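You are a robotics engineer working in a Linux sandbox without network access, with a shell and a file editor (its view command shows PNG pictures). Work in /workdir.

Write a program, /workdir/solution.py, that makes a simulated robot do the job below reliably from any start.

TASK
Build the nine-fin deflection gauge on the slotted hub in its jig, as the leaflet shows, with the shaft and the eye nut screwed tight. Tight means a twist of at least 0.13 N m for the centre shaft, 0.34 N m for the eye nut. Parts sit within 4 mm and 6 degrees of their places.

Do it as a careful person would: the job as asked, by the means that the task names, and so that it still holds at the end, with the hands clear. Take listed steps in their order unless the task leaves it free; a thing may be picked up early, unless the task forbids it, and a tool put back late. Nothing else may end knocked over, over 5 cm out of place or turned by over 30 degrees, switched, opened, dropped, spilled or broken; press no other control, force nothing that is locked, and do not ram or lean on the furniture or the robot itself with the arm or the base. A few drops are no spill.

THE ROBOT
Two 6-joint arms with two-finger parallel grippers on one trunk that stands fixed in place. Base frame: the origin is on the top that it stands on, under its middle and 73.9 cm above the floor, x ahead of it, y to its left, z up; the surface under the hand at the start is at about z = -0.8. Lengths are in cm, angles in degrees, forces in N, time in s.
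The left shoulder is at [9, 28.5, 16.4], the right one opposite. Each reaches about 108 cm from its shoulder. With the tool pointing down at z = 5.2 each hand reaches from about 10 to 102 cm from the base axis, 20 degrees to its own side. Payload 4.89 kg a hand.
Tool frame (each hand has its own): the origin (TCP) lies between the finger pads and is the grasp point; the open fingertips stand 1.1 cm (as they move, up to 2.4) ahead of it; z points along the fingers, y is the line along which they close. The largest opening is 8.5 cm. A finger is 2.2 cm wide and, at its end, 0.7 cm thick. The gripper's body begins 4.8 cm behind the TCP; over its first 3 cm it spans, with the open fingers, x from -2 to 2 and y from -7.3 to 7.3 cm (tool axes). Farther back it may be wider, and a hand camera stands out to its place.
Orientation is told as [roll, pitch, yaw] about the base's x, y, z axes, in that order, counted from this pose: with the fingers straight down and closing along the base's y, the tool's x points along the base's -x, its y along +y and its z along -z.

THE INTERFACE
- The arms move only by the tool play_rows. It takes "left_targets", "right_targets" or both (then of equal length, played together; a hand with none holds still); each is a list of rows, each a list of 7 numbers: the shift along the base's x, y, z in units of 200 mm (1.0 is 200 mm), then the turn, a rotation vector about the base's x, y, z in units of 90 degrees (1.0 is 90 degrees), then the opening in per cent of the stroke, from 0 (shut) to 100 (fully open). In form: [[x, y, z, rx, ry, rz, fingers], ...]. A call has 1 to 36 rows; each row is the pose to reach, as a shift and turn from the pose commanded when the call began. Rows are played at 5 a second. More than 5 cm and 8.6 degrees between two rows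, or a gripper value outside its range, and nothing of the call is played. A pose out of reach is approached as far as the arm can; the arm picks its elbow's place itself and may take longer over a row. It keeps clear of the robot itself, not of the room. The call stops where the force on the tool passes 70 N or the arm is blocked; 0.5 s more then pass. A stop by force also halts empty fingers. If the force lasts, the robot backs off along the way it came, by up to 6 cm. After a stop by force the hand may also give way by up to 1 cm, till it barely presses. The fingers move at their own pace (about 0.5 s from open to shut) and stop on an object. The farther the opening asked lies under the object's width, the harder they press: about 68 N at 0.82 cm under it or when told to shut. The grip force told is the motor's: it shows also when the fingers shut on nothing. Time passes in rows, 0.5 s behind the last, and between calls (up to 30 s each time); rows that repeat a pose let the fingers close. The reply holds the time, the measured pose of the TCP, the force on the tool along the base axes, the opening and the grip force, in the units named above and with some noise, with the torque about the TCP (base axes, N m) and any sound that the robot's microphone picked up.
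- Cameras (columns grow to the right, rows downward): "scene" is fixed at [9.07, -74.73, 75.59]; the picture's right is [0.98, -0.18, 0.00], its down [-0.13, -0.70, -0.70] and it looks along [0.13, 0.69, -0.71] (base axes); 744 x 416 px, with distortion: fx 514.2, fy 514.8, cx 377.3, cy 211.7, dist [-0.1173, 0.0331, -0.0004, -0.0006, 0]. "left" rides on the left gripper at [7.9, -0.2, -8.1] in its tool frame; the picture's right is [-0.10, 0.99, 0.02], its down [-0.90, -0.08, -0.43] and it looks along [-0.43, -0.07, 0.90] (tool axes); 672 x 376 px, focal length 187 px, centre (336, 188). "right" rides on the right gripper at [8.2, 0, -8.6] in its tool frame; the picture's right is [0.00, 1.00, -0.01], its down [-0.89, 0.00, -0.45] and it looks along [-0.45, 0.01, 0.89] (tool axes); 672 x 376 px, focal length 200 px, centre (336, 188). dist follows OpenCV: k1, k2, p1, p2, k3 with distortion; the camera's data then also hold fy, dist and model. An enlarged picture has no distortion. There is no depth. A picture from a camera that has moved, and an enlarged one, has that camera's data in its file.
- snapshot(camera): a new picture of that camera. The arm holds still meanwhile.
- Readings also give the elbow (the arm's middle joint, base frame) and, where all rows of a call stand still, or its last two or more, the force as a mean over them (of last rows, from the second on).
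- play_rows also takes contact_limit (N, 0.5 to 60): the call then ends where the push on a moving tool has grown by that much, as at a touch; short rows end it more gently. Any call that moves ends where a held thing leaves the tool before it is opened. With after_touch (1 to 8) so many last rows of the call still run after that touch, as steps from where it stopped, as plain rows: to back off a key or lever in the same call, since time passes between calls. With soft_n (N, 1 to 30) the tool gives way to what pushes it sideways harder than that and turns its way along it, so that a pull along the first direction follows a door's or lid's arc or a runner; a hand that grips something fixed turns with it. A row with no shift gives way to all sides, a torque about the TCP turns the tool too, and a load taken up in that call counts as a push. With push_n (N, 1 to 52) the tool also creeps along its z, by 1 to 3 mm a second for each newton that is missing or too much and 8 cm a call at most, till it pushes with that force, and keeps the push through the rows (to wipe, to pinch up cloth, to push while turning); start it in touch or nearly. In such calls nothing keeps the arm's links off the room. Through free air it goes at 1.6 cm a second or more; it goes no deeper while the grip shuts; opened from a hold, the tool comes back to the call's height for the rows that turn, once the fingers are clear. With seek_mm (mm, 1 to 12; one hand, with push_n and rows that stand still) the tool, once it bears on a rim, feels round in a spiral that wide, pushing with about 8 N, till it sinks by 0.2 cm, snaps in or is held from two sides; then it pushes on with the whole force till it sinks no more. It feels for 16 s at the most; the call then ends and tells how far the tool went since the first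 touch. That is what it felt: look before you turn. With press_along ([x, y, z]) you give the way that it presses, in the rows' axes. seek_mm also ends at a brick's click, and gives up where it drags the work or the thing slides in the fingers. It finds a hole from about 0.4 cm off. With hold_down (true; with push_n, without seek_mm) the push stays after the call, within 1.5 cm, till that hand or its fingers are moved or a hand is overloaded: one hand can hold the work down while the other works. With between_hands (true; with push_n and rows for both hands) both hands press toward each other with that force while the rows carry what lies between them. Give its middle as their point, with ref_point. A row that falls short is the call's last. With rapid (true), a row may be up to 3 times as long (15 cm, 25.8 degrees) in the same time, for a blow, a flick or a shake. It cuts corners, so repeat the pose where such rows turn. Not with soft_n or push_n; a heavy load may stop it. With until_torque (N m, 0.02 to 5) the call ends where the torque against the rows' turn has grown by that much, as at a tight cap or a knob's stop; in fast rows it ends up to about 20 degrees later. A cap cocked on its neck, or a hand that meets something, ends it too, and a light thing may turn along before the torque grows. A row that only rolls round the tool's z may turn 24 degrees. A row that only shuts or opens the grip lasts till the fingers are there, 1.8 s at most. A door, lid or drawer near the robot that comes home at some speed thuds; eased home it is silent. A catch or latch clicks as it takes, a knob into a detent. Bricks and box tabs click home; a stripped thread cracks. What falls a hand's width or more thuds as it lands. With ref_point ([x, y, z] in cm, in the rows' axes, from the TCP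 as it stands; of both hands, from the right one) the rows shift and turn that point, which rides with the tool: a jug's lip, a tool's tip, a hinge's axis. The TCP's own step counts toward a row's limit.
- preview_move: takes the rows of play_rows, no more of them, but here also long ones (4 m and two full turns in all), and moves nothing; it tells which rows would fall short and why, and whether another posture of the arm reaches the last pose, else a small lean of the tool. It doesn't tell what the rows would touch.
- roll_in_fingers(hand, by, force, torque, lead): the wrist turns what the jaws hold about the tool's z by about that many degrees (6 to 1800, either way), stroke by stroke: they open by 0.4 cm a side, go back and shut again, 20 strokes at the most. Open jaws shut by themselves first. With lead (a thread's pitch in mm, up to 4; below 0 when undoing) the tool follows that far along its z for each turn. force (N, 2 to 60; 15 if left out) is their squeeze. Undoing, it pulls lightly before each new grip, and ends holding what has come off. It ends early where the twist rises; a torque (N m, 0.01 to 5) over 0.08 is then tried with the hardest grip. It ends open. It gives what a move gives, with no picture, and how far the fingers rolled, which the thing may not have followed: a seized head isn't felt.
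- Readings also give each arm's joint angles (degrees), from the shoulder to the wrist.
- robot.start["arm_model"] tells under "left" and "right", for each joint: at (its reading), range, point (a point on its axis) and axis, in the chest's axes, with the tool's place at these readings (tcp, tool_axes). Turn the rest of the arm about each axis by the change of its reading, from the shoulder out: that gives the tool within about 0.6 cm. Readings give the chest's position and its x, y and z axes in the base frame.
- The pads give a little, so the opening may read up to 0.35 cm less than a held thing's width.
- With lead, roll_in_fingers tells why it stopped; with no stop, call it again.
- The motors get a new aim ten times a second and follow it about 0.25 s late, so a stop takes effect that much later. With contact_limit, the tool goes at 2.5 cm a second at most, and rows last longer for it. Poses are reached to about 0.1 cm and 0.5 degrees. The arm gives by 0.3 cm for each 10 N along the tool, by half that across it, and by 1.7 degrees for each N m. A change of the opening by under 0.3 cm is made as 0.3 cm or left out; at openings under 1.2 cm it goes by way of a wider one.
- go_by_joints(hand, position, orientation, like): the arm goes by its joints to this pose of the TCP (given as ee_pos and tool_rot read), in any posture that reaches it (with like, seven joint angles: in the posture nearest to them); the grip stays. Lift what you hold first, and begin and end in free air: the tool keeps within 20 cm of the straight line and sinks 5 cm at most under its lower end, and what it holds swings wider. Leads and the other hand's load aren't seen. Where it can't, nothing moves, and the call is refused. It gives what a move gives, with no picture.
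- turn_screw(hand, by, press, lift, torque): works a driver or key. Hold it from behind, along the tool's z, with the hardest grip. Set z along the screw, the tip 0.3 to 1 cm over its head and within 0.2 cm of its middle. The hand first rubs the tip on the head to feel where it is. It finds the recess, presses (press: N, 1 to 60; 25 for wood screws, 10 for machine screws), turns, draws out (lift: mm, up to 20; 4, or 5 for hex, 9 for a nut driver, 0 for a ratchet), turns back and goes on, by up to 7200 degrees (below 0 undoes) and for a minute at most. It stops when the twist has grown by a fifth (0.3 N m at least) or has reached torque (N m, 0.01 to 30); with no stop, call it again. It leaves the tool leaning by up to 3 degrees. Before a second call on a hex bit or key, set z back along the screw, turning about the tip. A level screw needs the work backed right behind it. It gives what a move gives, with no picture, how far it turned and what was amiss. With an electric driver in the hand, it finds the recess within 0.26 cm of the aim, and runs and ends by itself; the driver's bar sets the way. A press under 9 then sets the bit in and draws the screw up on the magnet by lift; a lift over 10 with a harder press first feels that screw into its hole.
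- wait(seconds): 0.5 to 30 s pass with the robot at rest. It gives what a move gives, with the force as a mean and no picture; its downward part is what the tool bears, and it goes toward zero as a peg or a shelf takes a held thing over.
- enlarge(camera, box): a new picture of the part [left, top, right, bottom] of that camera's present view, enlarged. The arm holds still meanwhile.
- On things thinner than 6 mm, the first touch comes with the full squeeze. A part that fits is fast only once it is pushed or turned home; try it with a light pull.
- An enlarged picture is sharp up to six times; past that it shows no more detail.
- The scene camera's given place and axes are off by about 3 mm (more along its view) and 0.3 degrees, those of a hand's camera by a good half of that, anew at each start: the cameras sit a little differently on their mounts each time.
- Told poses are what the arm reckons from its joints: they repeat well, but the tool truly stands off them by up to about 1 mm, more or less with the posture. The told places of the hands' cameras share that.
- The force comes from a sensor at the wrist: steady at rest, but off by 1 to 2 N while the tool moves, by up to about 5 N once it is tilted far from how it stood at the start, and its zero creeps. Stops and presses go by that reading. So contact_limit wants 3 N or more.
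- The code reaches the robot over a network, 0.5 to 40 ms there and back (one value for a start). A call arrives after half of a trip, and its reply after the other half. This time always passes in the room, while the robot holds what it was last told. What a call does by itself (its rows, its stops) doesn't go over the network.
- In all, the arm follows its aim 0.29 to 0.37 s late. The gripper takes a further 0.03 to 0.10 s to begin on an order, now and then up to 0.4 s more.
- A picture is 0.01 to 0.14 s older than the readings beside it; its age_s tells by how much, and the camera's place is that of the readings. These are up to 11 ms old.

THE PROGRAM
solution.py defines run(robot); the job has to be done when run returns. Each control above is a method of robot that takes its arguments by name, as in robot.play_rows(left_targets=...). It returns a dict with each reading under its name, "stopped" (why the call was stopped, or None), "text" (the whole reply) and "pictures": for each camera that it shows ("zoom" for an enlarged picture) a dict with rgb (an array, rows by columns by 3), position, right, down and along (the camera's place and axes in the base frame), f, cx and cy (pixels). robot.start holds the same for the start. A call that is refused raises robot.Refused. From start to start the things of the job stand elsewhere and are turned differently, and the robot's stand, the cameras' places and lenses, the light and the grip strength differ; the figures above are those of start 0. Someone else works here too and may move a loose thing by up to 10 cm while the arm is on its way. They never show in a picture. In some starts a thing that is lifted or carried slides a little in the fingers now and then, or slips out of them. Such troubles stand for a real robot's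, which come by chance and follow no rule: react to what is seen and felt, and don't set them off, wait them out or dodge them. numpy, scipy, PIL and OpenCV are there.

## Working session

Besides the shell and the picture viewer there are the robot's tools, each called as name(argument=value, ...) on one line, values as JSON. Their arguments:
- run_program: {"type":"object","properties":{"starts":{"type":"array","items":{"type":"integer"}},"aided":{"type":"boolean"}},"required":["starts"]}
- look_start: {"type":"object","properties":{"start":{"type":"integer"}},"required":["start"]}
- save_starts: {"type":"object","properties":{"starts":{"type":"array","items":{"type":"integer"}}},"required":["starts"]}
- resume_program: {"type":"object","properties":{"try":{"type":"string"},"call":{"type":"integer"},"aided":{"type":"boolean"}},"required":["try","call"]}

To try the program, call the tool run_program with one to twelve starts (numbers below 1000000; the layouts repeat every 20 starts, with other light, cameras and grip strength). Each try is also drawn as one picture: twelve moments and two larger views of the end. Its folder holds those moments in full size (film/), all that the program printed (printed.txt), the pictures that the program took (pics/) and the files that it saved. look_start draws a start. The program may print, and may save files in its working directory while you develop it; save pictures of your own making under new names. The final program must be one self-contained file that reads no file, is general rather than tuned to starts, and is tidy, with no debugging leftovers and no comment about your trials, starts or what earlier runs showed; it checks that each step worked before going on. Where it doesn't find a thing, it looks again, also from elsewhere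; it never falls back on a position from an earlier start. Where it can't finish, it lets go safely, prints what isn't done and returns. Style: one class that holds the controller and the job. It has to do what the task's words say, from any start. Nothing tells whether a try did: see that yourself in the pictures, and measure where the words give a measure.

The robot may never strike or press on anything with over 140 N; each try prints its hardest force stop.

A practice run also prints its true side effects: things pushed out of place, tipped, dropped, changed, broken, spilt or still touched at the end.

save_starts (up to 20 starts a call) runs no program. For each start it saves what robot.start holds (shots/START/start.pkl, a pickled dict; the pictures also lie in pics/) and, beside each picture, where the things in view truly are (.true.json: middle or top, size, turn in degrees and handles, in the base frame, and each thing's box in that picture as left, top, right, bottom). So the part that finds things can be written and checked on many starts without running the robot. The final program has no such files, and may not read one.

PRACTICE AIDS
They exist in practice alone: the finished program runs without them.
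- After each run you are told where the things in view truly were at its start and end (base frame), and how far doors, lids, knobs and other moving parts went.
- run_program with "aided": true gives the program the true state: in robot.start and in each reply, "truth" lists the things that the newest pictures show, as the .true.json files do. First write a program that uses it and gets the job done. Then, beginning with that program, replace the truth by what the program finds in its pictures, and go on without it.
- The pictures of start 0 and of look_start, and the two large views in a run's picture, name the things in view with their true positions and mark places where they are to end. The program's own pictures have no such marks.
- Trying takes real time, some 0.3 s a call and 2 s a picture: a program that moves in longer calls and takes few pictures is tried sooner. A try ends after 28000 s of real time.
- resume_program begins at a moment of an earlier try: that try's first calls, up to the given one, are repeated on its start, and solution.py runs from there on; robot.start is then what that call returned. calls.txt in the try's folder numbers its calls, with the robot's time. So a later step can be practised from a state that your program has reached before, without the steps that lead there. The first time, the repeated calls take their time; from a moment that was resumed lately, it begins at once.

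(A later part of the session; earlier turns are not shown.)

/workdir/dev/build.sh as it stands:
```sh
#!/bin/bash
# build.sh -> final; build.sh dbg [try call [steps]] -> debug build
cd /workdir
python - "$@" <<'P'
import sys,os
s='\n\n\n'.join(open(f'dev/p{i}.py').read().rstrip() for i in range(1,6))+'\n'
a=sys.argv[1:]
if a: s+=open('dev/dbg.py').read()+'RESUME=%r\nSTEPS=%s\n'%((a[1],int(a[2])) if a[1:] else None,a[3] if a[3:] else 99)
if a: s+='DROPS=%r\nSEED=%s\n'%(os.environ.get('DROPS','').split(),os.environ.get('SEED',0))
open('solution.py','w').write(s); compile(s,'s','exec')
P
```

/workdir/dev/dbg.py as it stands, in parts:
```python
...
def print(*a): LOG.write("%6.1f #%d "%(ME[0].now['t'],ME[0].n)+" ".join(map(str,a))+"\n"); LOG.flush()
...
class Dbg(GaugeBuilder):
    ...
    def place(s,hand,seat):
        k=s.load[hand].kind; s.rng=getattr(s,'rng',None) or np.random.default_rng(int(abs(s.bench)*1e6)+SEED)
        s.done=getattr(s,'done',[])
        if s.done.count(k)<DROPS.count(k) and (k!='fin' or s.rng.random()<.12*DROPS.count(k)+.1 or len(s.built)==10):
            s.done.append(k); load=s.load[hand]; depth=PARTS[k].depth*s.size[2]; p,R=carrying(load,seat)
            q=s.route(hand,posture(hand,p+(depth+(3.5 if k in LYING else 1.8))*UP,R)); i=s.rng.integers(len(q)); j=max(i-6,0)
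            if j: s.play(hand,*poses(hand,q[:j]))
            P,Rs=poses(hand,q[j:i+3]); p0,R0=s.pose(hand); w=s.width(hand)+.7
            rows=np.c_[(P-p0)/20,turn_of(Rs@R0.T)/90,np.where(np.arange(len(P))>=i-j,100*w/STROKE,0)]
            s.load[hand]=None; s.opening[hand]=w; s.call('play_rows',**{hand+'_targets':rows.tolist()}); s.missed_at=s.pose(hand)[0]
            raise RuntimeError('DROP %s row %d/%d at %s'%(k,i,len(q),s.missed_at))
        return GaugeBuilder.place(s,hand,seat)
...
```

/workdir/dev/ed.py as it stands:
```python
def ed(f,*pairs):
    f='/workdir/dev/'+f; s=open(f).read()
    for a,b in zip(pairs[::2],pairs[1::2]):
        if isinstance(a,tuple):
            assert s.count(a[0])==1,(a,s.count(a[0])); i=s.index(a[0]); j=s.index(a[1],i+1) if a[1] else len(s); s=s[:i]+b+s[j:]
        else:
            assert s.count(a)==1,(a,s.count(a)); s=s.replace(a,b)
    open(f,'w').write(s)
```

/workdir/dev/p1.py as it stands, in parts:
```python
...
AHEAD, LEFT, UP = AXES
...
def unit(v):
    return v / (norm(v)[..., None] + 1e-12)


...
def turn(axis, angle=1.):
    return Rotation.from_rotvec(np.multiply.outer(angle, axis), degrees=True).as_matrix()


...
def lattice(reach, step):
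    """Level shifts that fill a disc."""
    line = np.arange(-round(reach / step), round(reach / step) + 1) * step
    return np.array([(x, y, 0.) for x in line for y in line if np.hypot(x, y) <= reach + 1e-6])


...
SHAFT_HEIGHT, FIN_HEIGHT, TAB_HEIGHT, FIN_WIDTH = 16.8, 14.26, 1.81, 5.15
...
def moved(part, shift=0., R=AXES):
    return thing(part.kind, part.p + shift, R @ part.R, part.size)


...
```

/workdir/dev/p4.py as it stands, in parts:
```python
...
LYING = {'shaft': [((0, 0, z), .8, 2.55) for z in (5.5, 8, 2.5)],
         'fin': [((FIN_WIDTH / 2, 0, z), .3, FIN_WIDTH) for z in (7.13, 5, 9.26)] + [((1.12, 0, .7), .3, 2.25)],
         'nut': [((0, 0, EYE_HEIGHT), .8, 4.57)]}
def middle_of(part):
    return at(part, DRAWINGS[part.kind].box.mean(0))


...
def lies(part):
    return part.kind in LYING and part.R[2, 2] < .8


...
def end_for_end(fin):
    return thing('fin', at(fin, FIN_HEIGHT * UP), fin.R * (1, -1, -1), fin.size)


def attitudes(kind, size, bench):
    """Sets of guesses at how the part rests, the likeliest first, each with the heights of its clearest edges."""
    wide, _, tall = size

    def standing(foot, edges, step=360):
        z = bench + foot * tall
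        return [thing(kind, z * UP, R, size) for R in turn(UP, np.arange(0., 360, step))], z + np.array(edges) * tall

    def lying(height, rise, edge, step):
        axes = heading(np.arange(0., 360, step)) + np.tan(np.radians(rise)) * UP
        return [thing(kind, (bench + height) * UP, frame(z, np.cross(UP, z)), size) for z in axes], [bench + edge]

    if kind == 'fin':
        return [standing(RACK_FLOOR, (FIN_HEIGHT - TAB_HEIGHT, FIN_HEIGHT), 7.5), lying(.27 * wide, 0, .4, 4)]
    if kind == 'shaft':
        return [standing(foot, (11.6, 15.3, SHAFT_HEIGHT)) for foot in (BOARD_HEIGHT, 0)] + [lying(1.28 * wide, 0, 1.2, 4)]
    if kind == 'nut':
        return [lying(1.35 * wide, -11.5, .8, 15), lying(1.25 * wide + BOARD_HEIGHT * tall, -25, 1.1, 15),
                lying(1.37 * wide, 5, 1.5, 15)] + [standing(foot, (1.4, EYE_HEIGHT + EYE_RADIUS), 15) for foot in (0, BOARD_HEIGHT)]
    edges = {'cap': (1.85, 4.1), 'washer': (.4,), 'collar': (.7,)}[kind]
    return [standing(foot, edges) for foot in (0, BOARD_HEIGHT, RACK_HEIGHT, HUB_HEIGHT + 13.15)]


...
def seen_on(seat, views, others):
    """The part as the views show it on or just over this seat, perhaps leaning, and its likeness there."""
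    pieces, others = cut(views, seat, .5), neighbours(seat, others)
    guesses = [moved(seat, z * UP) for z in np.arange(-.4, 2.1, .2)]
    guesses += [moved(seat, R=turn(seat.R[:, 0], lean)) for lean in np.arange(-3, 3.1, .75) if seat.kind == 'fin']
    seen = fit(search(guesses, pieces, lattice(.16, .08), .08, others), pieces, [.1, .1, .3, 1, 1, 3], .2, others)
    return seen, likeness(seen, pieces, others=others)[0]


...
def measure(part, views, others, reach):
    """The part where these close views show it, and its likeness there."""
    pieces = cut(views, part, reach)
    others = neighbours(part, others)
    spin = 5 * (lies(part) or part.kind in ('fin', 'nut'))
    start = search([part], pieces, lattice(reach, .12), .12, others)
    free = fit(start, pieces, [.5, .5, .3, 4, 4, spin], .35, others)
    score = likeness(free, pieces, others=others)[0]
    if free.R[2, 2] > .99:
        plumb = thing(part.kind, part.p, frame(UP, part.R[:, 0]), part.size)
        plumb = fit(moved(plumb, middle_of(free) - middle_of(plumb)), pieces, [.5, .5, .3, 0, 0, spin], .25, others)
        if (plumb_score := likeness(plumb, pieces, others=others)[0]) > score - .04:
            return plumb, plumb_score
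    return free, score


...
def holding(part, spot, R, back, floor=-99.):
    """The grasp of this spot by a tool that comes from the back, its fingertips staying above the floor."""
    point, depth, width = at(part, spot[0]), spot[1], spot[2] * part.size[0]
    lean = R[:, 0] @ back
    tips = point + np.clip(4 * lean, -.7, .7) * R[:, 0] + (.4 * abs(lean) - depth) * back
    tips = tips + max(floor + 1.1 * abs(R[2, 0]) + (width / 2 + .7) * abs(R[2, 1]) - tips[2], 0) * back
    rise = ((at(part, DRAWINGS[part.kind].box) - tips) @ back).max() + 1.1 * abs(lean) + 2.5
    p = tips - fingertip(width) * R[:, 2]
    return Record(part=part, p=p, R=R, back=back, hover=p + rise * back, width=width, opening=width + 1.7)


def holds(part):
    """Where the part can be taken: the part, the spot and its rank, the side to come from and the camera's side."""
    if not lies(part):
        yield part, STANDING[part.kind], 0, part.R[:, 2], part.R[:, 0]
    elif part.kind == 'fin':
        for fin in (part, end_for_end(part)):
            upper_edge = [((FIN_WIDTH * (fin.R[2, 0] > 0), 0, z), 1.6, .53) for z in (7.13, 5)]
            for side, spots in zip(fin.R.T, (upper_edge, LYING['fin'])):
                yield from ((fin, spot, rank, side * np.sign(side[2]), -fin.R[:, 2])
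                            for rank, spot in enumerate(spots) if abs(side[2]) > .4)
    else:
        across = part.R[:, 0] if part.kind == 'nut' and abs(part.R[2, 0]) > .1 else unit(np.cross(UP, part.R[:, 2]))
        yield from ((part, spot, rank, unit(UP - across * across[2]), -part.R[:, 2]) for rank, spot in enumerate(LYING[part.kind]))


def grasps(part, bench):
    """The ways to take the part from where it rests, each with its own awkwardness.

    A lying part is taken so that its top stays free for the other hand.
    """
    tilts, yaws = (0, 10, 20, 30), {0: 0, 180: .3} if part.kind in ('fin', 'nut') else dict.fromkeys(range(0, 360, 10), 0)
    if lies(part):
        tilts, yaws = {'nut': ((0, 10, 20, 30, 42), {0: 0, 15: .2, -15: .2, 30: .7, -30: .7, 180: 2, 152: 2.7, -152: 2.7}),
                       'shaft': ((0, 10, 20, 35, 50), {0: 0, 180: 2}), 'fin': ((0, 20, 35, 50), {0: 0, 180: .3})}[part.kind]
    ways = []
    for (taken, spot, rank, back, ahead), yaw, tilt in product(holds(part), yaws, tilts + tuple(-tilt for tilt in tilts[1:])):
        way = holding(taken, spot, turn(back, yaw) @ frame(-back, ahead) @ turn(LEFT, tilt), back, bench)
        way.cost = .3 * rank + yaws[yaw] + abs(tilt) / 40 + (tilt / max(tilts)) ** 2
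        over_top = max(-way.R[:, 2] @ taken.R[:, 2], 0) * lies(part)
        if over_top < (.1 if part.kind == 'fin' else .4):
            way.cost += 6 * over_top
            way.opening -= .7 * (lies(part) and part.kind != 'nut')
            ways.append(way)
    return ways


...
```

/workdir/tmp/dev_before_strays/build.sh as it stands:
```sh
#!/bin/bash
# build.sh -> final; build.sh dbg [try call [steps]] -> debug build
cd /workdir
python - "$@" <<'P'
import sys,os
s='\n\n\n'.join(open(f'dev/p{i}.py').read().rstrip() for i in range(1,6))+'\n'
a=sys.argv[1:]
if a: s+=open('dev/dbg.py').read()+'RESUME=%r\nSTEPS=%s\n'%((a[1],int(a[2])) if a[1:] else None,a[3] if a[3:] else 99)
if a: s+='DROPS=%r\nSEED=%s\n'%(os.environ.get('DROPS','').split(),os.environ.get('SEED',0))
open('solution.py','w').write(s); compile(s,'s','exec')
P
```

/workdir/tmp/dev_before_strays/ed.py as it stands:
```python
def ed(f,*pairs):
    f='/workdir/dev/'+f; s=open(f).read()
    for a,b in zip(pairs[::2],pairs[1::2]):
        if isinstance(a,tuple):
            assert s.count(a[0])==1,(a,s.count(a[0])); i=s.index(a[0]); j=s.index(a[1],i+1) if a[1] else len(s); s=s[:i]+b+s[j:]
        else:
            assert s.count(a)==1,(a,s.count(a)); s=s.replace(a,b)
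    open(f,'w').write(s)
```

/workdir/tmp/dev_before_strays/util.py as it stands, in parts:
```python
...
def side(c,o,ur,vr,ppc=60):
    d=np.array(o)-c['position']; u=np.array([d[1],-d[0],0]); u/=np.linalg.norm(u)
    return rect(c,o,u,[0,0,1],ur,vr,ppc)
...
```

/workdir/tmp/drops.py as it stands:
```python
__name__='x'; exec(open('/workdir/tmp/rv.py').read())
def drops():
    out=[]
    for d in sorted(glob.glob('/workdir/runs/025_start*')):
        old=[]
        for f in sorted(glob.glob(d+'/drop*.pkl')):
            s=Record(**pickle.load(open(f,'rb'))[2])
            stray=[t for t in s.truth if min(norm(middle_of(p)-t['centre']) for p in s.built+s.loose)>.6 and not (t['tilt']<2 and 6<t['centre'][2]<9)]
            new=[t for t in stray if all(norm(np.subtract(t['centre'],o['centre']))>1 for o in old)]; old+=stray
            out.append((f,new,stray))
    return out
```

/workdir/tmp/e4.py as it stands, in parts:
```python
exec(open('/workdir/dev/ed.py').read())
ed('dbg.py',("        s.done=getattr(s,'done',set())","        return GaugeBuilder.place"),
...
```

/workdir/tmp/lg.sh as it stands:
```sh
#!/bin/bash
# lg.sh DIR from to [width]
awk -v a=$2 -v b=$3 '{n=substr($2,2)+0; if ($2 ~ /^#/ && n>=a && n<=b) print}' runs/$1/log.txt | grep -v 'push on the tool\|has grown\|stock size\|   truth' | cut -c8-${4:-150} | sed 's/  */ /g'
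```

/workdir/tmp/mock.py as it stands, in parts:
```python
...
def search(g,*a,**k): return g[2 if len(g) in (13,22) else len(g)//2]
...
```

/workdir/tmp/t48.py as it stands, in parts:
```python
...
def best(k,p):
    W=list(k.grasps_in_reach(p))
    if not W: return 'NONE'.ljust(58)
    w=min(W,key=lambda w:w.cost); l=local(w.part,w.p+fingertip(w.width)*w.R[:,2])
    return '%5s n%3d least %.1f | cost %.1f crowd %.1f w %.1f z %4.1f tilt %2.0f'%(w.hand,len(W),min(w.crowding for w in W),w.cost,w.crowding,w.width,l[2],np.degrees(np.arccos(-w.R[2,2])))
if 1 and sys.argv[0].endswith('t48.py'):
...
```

```bash
cd /workdir && cat > tmp/ev.py <<'E'
import sys,re,glob
for d in sorted(glob.glob('/workdir/runs/%s_start*'%sys.argv[1])):
    out=[]; cur=''
    for l in open(d+'/log.txt'):
        if 'MOUNT' in l:
            out.append(cur); cur=l.split()[3][:3]+':'; pos=None
        elif 'measure' in l and pos is None: pos=re.search(r'\[(.*?)\]',l).group(1).split(); cur+='(%.0f,%.0f,%.0f)'%tuple(map(float,pos))
        elif 'DROP' in l: cur+='D'
        elif 'left the tool' in l: cur+='L'
        elif 'thud' in l: cur+='T'
        elif 'lower short' in l: s=float(l.split('short')[1].split()[0]); cur+=' %.1f'%s if abs(s)>.25 else '.'
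        elif 'sits True' in l: cur+='+'
        elif 'sits False' in l: cur+='-'
    print(d[-3:],' '.join(o.replace('fin:','') for o in out+[cur] if len(sys.argv)>2 or o.startswith('fin')))
E
python tmp/ev.py 026
```

```text
160 (29,5,7)TD (30,1,7)TD (22,1,2) -0.3.+ (32,-2,7)TD (23,-3,7).+ (34,-6,7).+ (25,-7,7).+ (26,-10,7).+ (27,-14,7).+ (29,-18,7).+ (29,5,7).+ (32,-2,7).+
161 (45,-11,7) 0.8 0.8+ (32,-17,7) 0.9 0.9+ (46,-15,7).+ (34,-20,7)+ (47,-19,7)TD (42,-17,3) -0.5.+ (35,-24,7).+ (48,-22,7).+ (37,-27,7).+ (39,-31,7)D (38,-30,7).+
163 (49,-16,8)TD (41,-15,1) -0.5T- (56,6,-0).T- (41,-16,1)..+ (50,-21,8).+ (44,19,8) 0.3.+ (50,-25,8).+ (47,23,8).+ (50,-29,8).+ (50,26,8).+ (53,29,8).+ (56,32,8).+
165 (39,-24,7)D (38,-27,7)D (38,-31,7).+ (19,-33,7).+ (38,-35,7).+ (21,-37,7)T+ (23,-40,7) -0.3+ (37,-39,7).+ (24,-43,7).+ (39,-24,7).+ (38,-27,7).+
166 (48,12,6).+ (51,15,6).+ (39,-13,6)TD (53,18,6).+ (39,-18,6).+ (32,-19,0)..+ (55,21,6).+ (38,-22,6) (38,-26,6)  (37,-30,6)TD (32,-7,-1).+ (38,-22,7) 1.2 1.2+ (38,-26,6) 0.6 0.6+
168 (23,-8,7).+ (45,-6,7).+ (24,-12,7)T+ (47,-10,7)TD (48,3,-1) 0.5 (48,3,-1).T- (40,-0,1) -0.4.+ (26,-15,7).+ (48,-14,7).+ (27,-19,7).+ (49,-17,7).+ (51,-21,7).+
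171 (54,-16,8)D (52,16,8)TD (40,10,0).TD (48,10,1) -0.4.+ (50,20,8).+ (54,-20,8) -0.3+ (47,23,8).+ (53,-24,8) -0.3+ (45,27,8).+ (53,-28,8) -0.4+ (43,30,8).+ (54,-16,8).+
173 (35,-15,7)T+ (33,-18,7) -0.4+ (45,17,7).+ (31,-22,7)TD (43,-4,-0)..+ (48,14,7).+ (43,20,7)T+ (50,11,7).+ (40,23,7).+ (30,-25,7).+
175 (36,-24,6)T- (28,6,-0). (28,6,-0) (28,5,-0). (47,12,6).+ (35,-28,6).+ (50,14,6)TD (36,10,-0) 0.3.+ (34,-31,6)D (37,-37,1). (37,-37,1). (53,16,6).+ (33,-35,6).+ (56,18,6).+ (32,-39,6).+ (28,5,-0) (28,5,-0)..+ (37,-37,1) -0.4.+
177 (46,-19,8)T- (48,-19,2).L (50,-18,2).T- (55,-2,-1).L (26,2,-1).TD (17,-8,-1)..+ (46,12,8)..+ (46,-24,9) 1.0 1.0+ (45,-29,8).+ (47,16,8).+ (44,-32,8).+ (48,20,8).+ (49,24,8).+ (50,28,8) 0.3 0.3+
```

```bash
cd /workdir && tmp/lg.sh 026_start177 588 640 | grep -v 'MOUNT\|moved\|realign'; echo; tmp/lg.sh 026_start166 436 480 | grep -v 'MOUNT\|moved\|realign';  echo; tmp/lg.sh 026_start161 128 150 | grep -v 'MOUNT\|moved'
```

```text
#589 measure 0.81 collar at [ 22.98 -27.18 -0.65] tilt 0.0 yaw 0 | off [-0.02 -0.08 -0.25] tilt 0 yaw -82.0
#589 plan right cost 0.42 [ 9. 23. 1. 9. -4. 21.] cam -0.9
#592 measure 0.81 collar at [ 23.05 -27.14 -0.43] tilt 0.0 yaw 0 | off [ 0.05 -0.04 -0.03] tilt 0 yaw -82.0
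#598 lower short -0.09 push [0. 0.3 1.2]
#601 shut 5.57 of 4.08 [1.4, -1.4, 0.5] 0.1
#601 red collar: the fingers didn't close on it
#602 plan left cost 0.51 [-65. 70. 1. 0. 0. -5.] cam -0.3
#606 measure 0.03 collar at [ 22.08 -27.86 -0.45] tilt 0.0 yaw 0 | off [-4.32 -9.16 -0.05] tilt 0 yaw -82.0
#606 red collar: it isn't where it seemed to be
#620 detect collar 1 -> 1 best left 0.32
#620 1.55 collar at [ 26.44 -18.66 -0.49] tilt 0.0 yaw 0 | off [ 0.04 0.04 -0.09] tilt 0 yaw -82.0
#620 plan right cost 0.07 [23. 28. 1. 0. 0. -3.] cam -0.9
#622 measure 0.82 collar at [ 26.41 -18.78 -0.61] tilt 0.0 yaw 0 | off [ 0.01 -0.08 -0.21] tilt 0 yaw -82.0
#622 plan right cost 0.07 [23. 28. 1. 0. 0. -3.] cam -0.9
#624 measure 0.79 collar at [ 26.46 -18.75 -0.43] tilt 0.0 yaw 0 | off [ 0.06 -0.05 -0.03] tilt 0 yaw -82.0
#630 lower short -0.09 push [ 0.2 -0.7 0.2]
#632 shut 4.00 of 4.08 [-0.3, -2.3, 3.8] 75.3
#640 lower short 0.10 push [0. 0.3 0.8]

#436 measure 0.72 cap at [19.11 26.12 0.88] tilt 0.0 yaw 0 | off [ 0.01 0.02 -0.12] tilt 0 yaw 29.0
#439 shut 2.83 of 2.84 [1.2, -0.6, -0.6] 85.4
#441 > play_rows ['heard: thud', 'stopped in row 12 (left hand): the held thing left the tool; the commanded pose is now the measured one']
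#441 nose cap: it slipped out of the fingers
#455 detect cap 1 -> 1 best left 0.49
#455 1.68 cap at [24.83 20.83 0.98] tilt 0.0 yaw 0 | off [ 0.03 -0.07 -0.02] tilt 0 yaw 32.0
#455 plan left cost 0.05 [-20. 25. 4. 0. 0. 0.] cam -0.9
#457 measure 0.72 cap at [24.78 20.88 0.92] tilt 0.0 yaw 0 | off [-0.02 -0.02 -0.08] tilt 0 yaw 32.0
#457 plan left cost 0.05 [-20. 25. 4. 0. 0. 0.] cam -0.9
#459 measure 0.72 cap at [24.78 20.88 0.9 ] tilt 0.0 yaw 0 | off [-0.02 -0.02 -0.1 ] tilt 0 yaw 32.0
#462 shut 2.83 of 2.84 [1.0, -0.6, 0.5] 85.8
#469 lower short 0.01 push [ 0.2 0.4 -0.2]
#473 sits 0.62 cap at [34.44 5.47 16.92] tilt 0.3 yaw -30 | off [ 0.04 -0.03 -0.08] tilt 0 yaw 2.0
#473 sits True [ 0.1 -0.01 -0.08]
#473 plan left cost 1.04 [ -26. 54. 2. 6. -8. -124.] cam 0.9
#475 measure 0.79 washer at [45.17 3.97 -0.96] tilt 0.0 yaw 0 | off [ 0.07 -0.03 -0.26] tilt 0 yaw 52.0
#475 plan left cost 1.03 [ -26. 54. 2. 6. -8. -124.] cam 0.9
#478 measure 0.79 washer at [45.14 3.97 -0.84] tilt 0.0 yaw 0 | off [ 0.04 -0.03 -0.14] tilt 0 yaw 52.0

#130 sits 0.54 shaft at [36.25 -0.13 15.05] tilt 0.6 yaw -109 | off [-0.05 -0.03 0.05] tilt 0 yaw -28.0
#130 sits True [-0.1 -0.02 0.11]
#133 > roll_in_fingers ['fingers rolled: 980.0', 'strokes: 6']
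#134 > roll_in_fingers ['fingers rolled: 195.0', 'strokes: 4', 'stopped: the twist at the wrist rose to the torque asked for']
#138 sits 0.55 shaft at [36.45 -0.06 14.69] tilt 0.4 yaw -109 | off [0.15 0.04 0.19] tilt 0 yaw -120.0
#138 sits True [0.1 0.05 0.32]
#138 plan right cost 0.24 [23. 48. 13. 0. 0. -7.] cam 1.0
#143 measure 0.62 fin at [ 45.07 -11.17 7.28] tilt 0.0 yaw -165 | off [ 0.07 0.03 -0.12] tilt 0 yaw -164.0
#143 plan right cost 0.14 [23. 48. 13. 0. 0. -7.] cam 1.0
#145 measure 0.68 fin at [ 45.06 -11.17 7.27] tilt 0.0 yaw -164 | off [ 0.06 0.03 -0.13] tilt 0 yaw -164.0
#148 shut 0.48 of 0.48 [-0.9, -0.1, 1.3] 42.1
```

```bash
cd /workdir && cat > tmp/e5.py <<'E'
exec(open('/workdir/dev/ed.py').read())
ed('p4.py',"((1.12, 0, .7), .3, 2.25)","((1.12, 0, .2), .3, 2.25)",
"""    guesses = [moved(seat, z * UP) for z in np.arange(-.4, 2.1, .2)]
    guesses += [moved(seat, R=turn(seat.R[:, 0], lean)) for lean in np.arange(-3, 3.1, .75) if seat.kind == 'fin']
""","""    guesses = [moved(seat, z * UP) for z in np.arange(-.4, 2.1, .2)] + leanings(seat, 3)
""",
"def attitudes(",'''def leanings(part, most):
    """The part and, as a fin has play in a slot, that fin leaning to either side."""
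    leans = np.arange(-most, most + .1, .75) if part.kind == 'fin' and not lies(part) else [0.]
    return [moved(part, R=turn(part.R[:, 0], lean)) for lean in leans]


def attitudes(''',
"    start = search([part], pieces, lattice(reach, .12), .12, others)","    guesses = [moved(guess, middle_of(part) - middle_of(guess)) for guess in leanings(part, 4.5)]\n    start = search(guesses, pieces, lattice(reach, .12), .12, others)",
("    tips = tips + max(floor","    rise = "),'''    raised = max(floor + 1.1 * abs(R[2, 0]) + (width / 2 + .7) * abs(R[2, 1]) - tips[2], 0)
    tips = tips + raised * back
''',
"width=width, opening=width + 1.7)","width=width, opening=width + 1.7,\n                  shallow=max(raised - .7 * abs(lean) - .1, 0))",
("    elif part.kind == 'fin':\n        for fin in","    else:\n        across = part.R[:, 0] if"),
'''    elif part.kind == 'fin':
        for fin in (part, end_for_end(part)):
            edge, face, _ = (fin.R * np.sign(fin.R[2])).T
            if edge[2] > .4:
                for rank, z in enumerate((7.13, 5)):
                    yield fin, ((FIN_WIDTH * (fin.R[2, 0] > 0), 0, z), 1.6, .53), rank, edge, -fin.R[:, 2]
            rolls = (0, min(edge[2], .25))[:1 + int(edge[2] > .05)] if face[2] > .4 else ()
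            for (rank, (point, depth, width)), roll in product(enumerate(LYING['fin']), rolls):
                yield fin, (point, depth + roll * width / 2, width), rank + 4 * roll, unit(face + roll * edge), -fin.R[:, 2]
''',
"            way.cost += 6 * over_top\n","            way.cost += 6 * over_top + 12 * way.shallow * (part.kind == 'fin')\n")
E
python tmp/e5.py; sed -i "s/'%5s n%3d least %.1f | cost/'%5s n%3d sh %.2f | cost/; s/min(w.crowding for w in W),w.cost/w.shallow,w.cost/" tmp/t48.py; export OMP_NUM_THREADS=1; python tmp/t48.py | awk '{print}' | sed 's/  */ /g' | grep -v 'cost 0\..*cost 0\.'
```

```text
 1 r 14.0 NONE || right n 14 sh 0.00 | cost 4.3 crowd 3.2 w 2.0 z 0.2 tilt 12 0.3s
 2 r 11.3 right n 54 sh 0.00 | cost 2.5 crowd 0.1 w 2.0 z 0.9 tilt 11 || right n 40 sh 0.00 | cost 3.0 crowd 0.8 w 2.0 z 0.9 tilt 11 0.3s
 3 r 6.7 left n 9 sh 0.00 | cost 2.6 crowd 0.7 w 2.0 z 0.9 tilt 21 || left n 9 sh 0.00 | cost 2.6 crowd 0.7 w 2.0 z 0.9 tilt 21 0.3s
 4 r 14.6 left n 14 sh 0.00 | cost 1.4 crowd 0.0 w 0.5 z 5.7 tilt 20 || left n 31 sh 0.00 | cost 0.2 crowd 0.0 w 0.5 z 7.1 tilt 1 0.1s
 5 r 27.4 right n 33 sh 0.00 | cost 1.5 crowd 0.6 w 0.5 z 7.8 tilt 62 || right n 41 sh 0.00 | cost 1.5 crowd 0.6 w 0.5 z 7.8 tilt 62 0.3s
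 6 r 14.3 left n 41 sh 0.00 | cost 1.6 crowd 0.4 w 5.0 z 7.8 tilt 20 || left n 78 sh 0.00 | cost 0.8 crowd 0.0 w 5.0 z 7.8 tilt 20 0.3s
 7 r 9.3 right n 16 sh 0.00 | cost 2.7 crowd 0.8 w 2.2 z 0.9 tilt 24 || right n 20 sh 0.00 | cost 2.7 crowd 0.8 w 2.2 z 0.9 tilt 24 0.3s
 9 r 30.1 left n 58 sh 0.02 | cost 1.6 crowd 0.1 w 2.2 z 0.2 tilt 1 || left n 64 sh 0.02 | cost 1.6 crowd 0.1 w 2.2 z 0.2 tilt 1 0.1s
11 r 21.7 left n 12 sh 0.00 | cost 1.3 crowd 0.0 w 2.2 z 0.2 tilt 13 || left n 12 sh 0.00 | cost 1.3 crowd 0.0 w 2.2 z 0.2 tilt 13 0.3s
14 r 11.5 right n 14 sh 0.00 | cost 1.3 crowd 0.2 w 2.2 z 0.2 tilt 1 || left n 35 sh 0.00 | cost 1.1 crowd 0.0 w 2.2 z 0.2 tilt 1 0.1s
15 r 15.8 right n 18 sh 0.00 | cost 4.3 crowd 1.9 w 2.2 z 0.7 tilt 34 || right n 24 sh 0.00 | cost 2.9 crowd 1.9 w 2.2 z 0.2 tilt 3 0.3s
16 r 11.3 left n 26 sh 0.00 | cost 1.1 crowd 0.8 w 5.0 z 7.1 tilt 2 || left n 32 sh 0.00 | cost 1.4 crowd 0.6 w 5.0 z 7.7 tilt 20 0.1s
17 r 13.5 left n 82 sh 0.00 | cost 1.2 crowd 0.0 w 2.2 z 0.2 tilt 8 || left n115 sh 0.00 | cost 1.9 crowd 0.1 w 2.2 z 0.8 tilt 24 0.3s
19 r 13.8 right n 52 sh 0.00 | cost 1.1 crowd 0.0 w 2.0 z 0.2 tilt 20 || right n 61 sh 0.00 | cost 0.4 crowd 0.1 w 4.7 z 7.1 tilt 20 0.3s
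24 r 20.7 left n 80 sh 0.00 | cost 1.0 crowd 0.0 w 5.1 z 7.8 tilt 21 || left n 73 sh 0.00 | cost 1.0 crowd 0.0 w 5.1 z 7.8 tilt 20 0.1s
28 r 13.8 right n 21 sh 0.00 | cost 1.7 crowd 0.2 w 4.6 z 10.0 tilt 19 || left n 15 sh 0.00 | cost 0.6 crowd 0.2 w 4.6 z 5.0 tilt 3 0.1s
29 r 19.9 left n 28 sh 0.00 | cost 1.3 crowd 1.2 w 0.5 z 10.2 tilt 5 || left n 28 sh 0.00 | cost 0.1 crowd 0.0 w 0.5 z 10.2 tilt 5 0.0s
30 r 15.4 left n129 sh 0.01 | cost 1.5 crowd 0.4 w 4.6 z 7.8 tilt 20 || left n125 sh 0.01 | cost 1.5 crowd 0.4 w 4.6 z 7.8 tilt 20 0.3s
36 r 14.6 right n 62 sh 0.00 | cost 1.1 crowd 0.0 w 5.0 z 5.7 tilt 26 || right n 46 sh 0.00 | cost 1.8 crowd 0.0 w 5.0 z 10.0 tilt 23 0.3s
```

```bash
cd /workdir && sed -i 's/raised - .7 \* abs(lean) - .1, 0/raised - .7 * abs(lean) - .17, 0/; s/12 \* way.shallow/15 * way.shallow/' dev/p4.py && sed -i "s/            raise RuntimeError('DROP %s row/            print('DROP',k); raise RuntimeError('forced %s row/" dev/dbg.py && DROPS="shaft cap washer collar nut fin" SEED=2 dev/build.sh dbg
```

```text
(no output)
```

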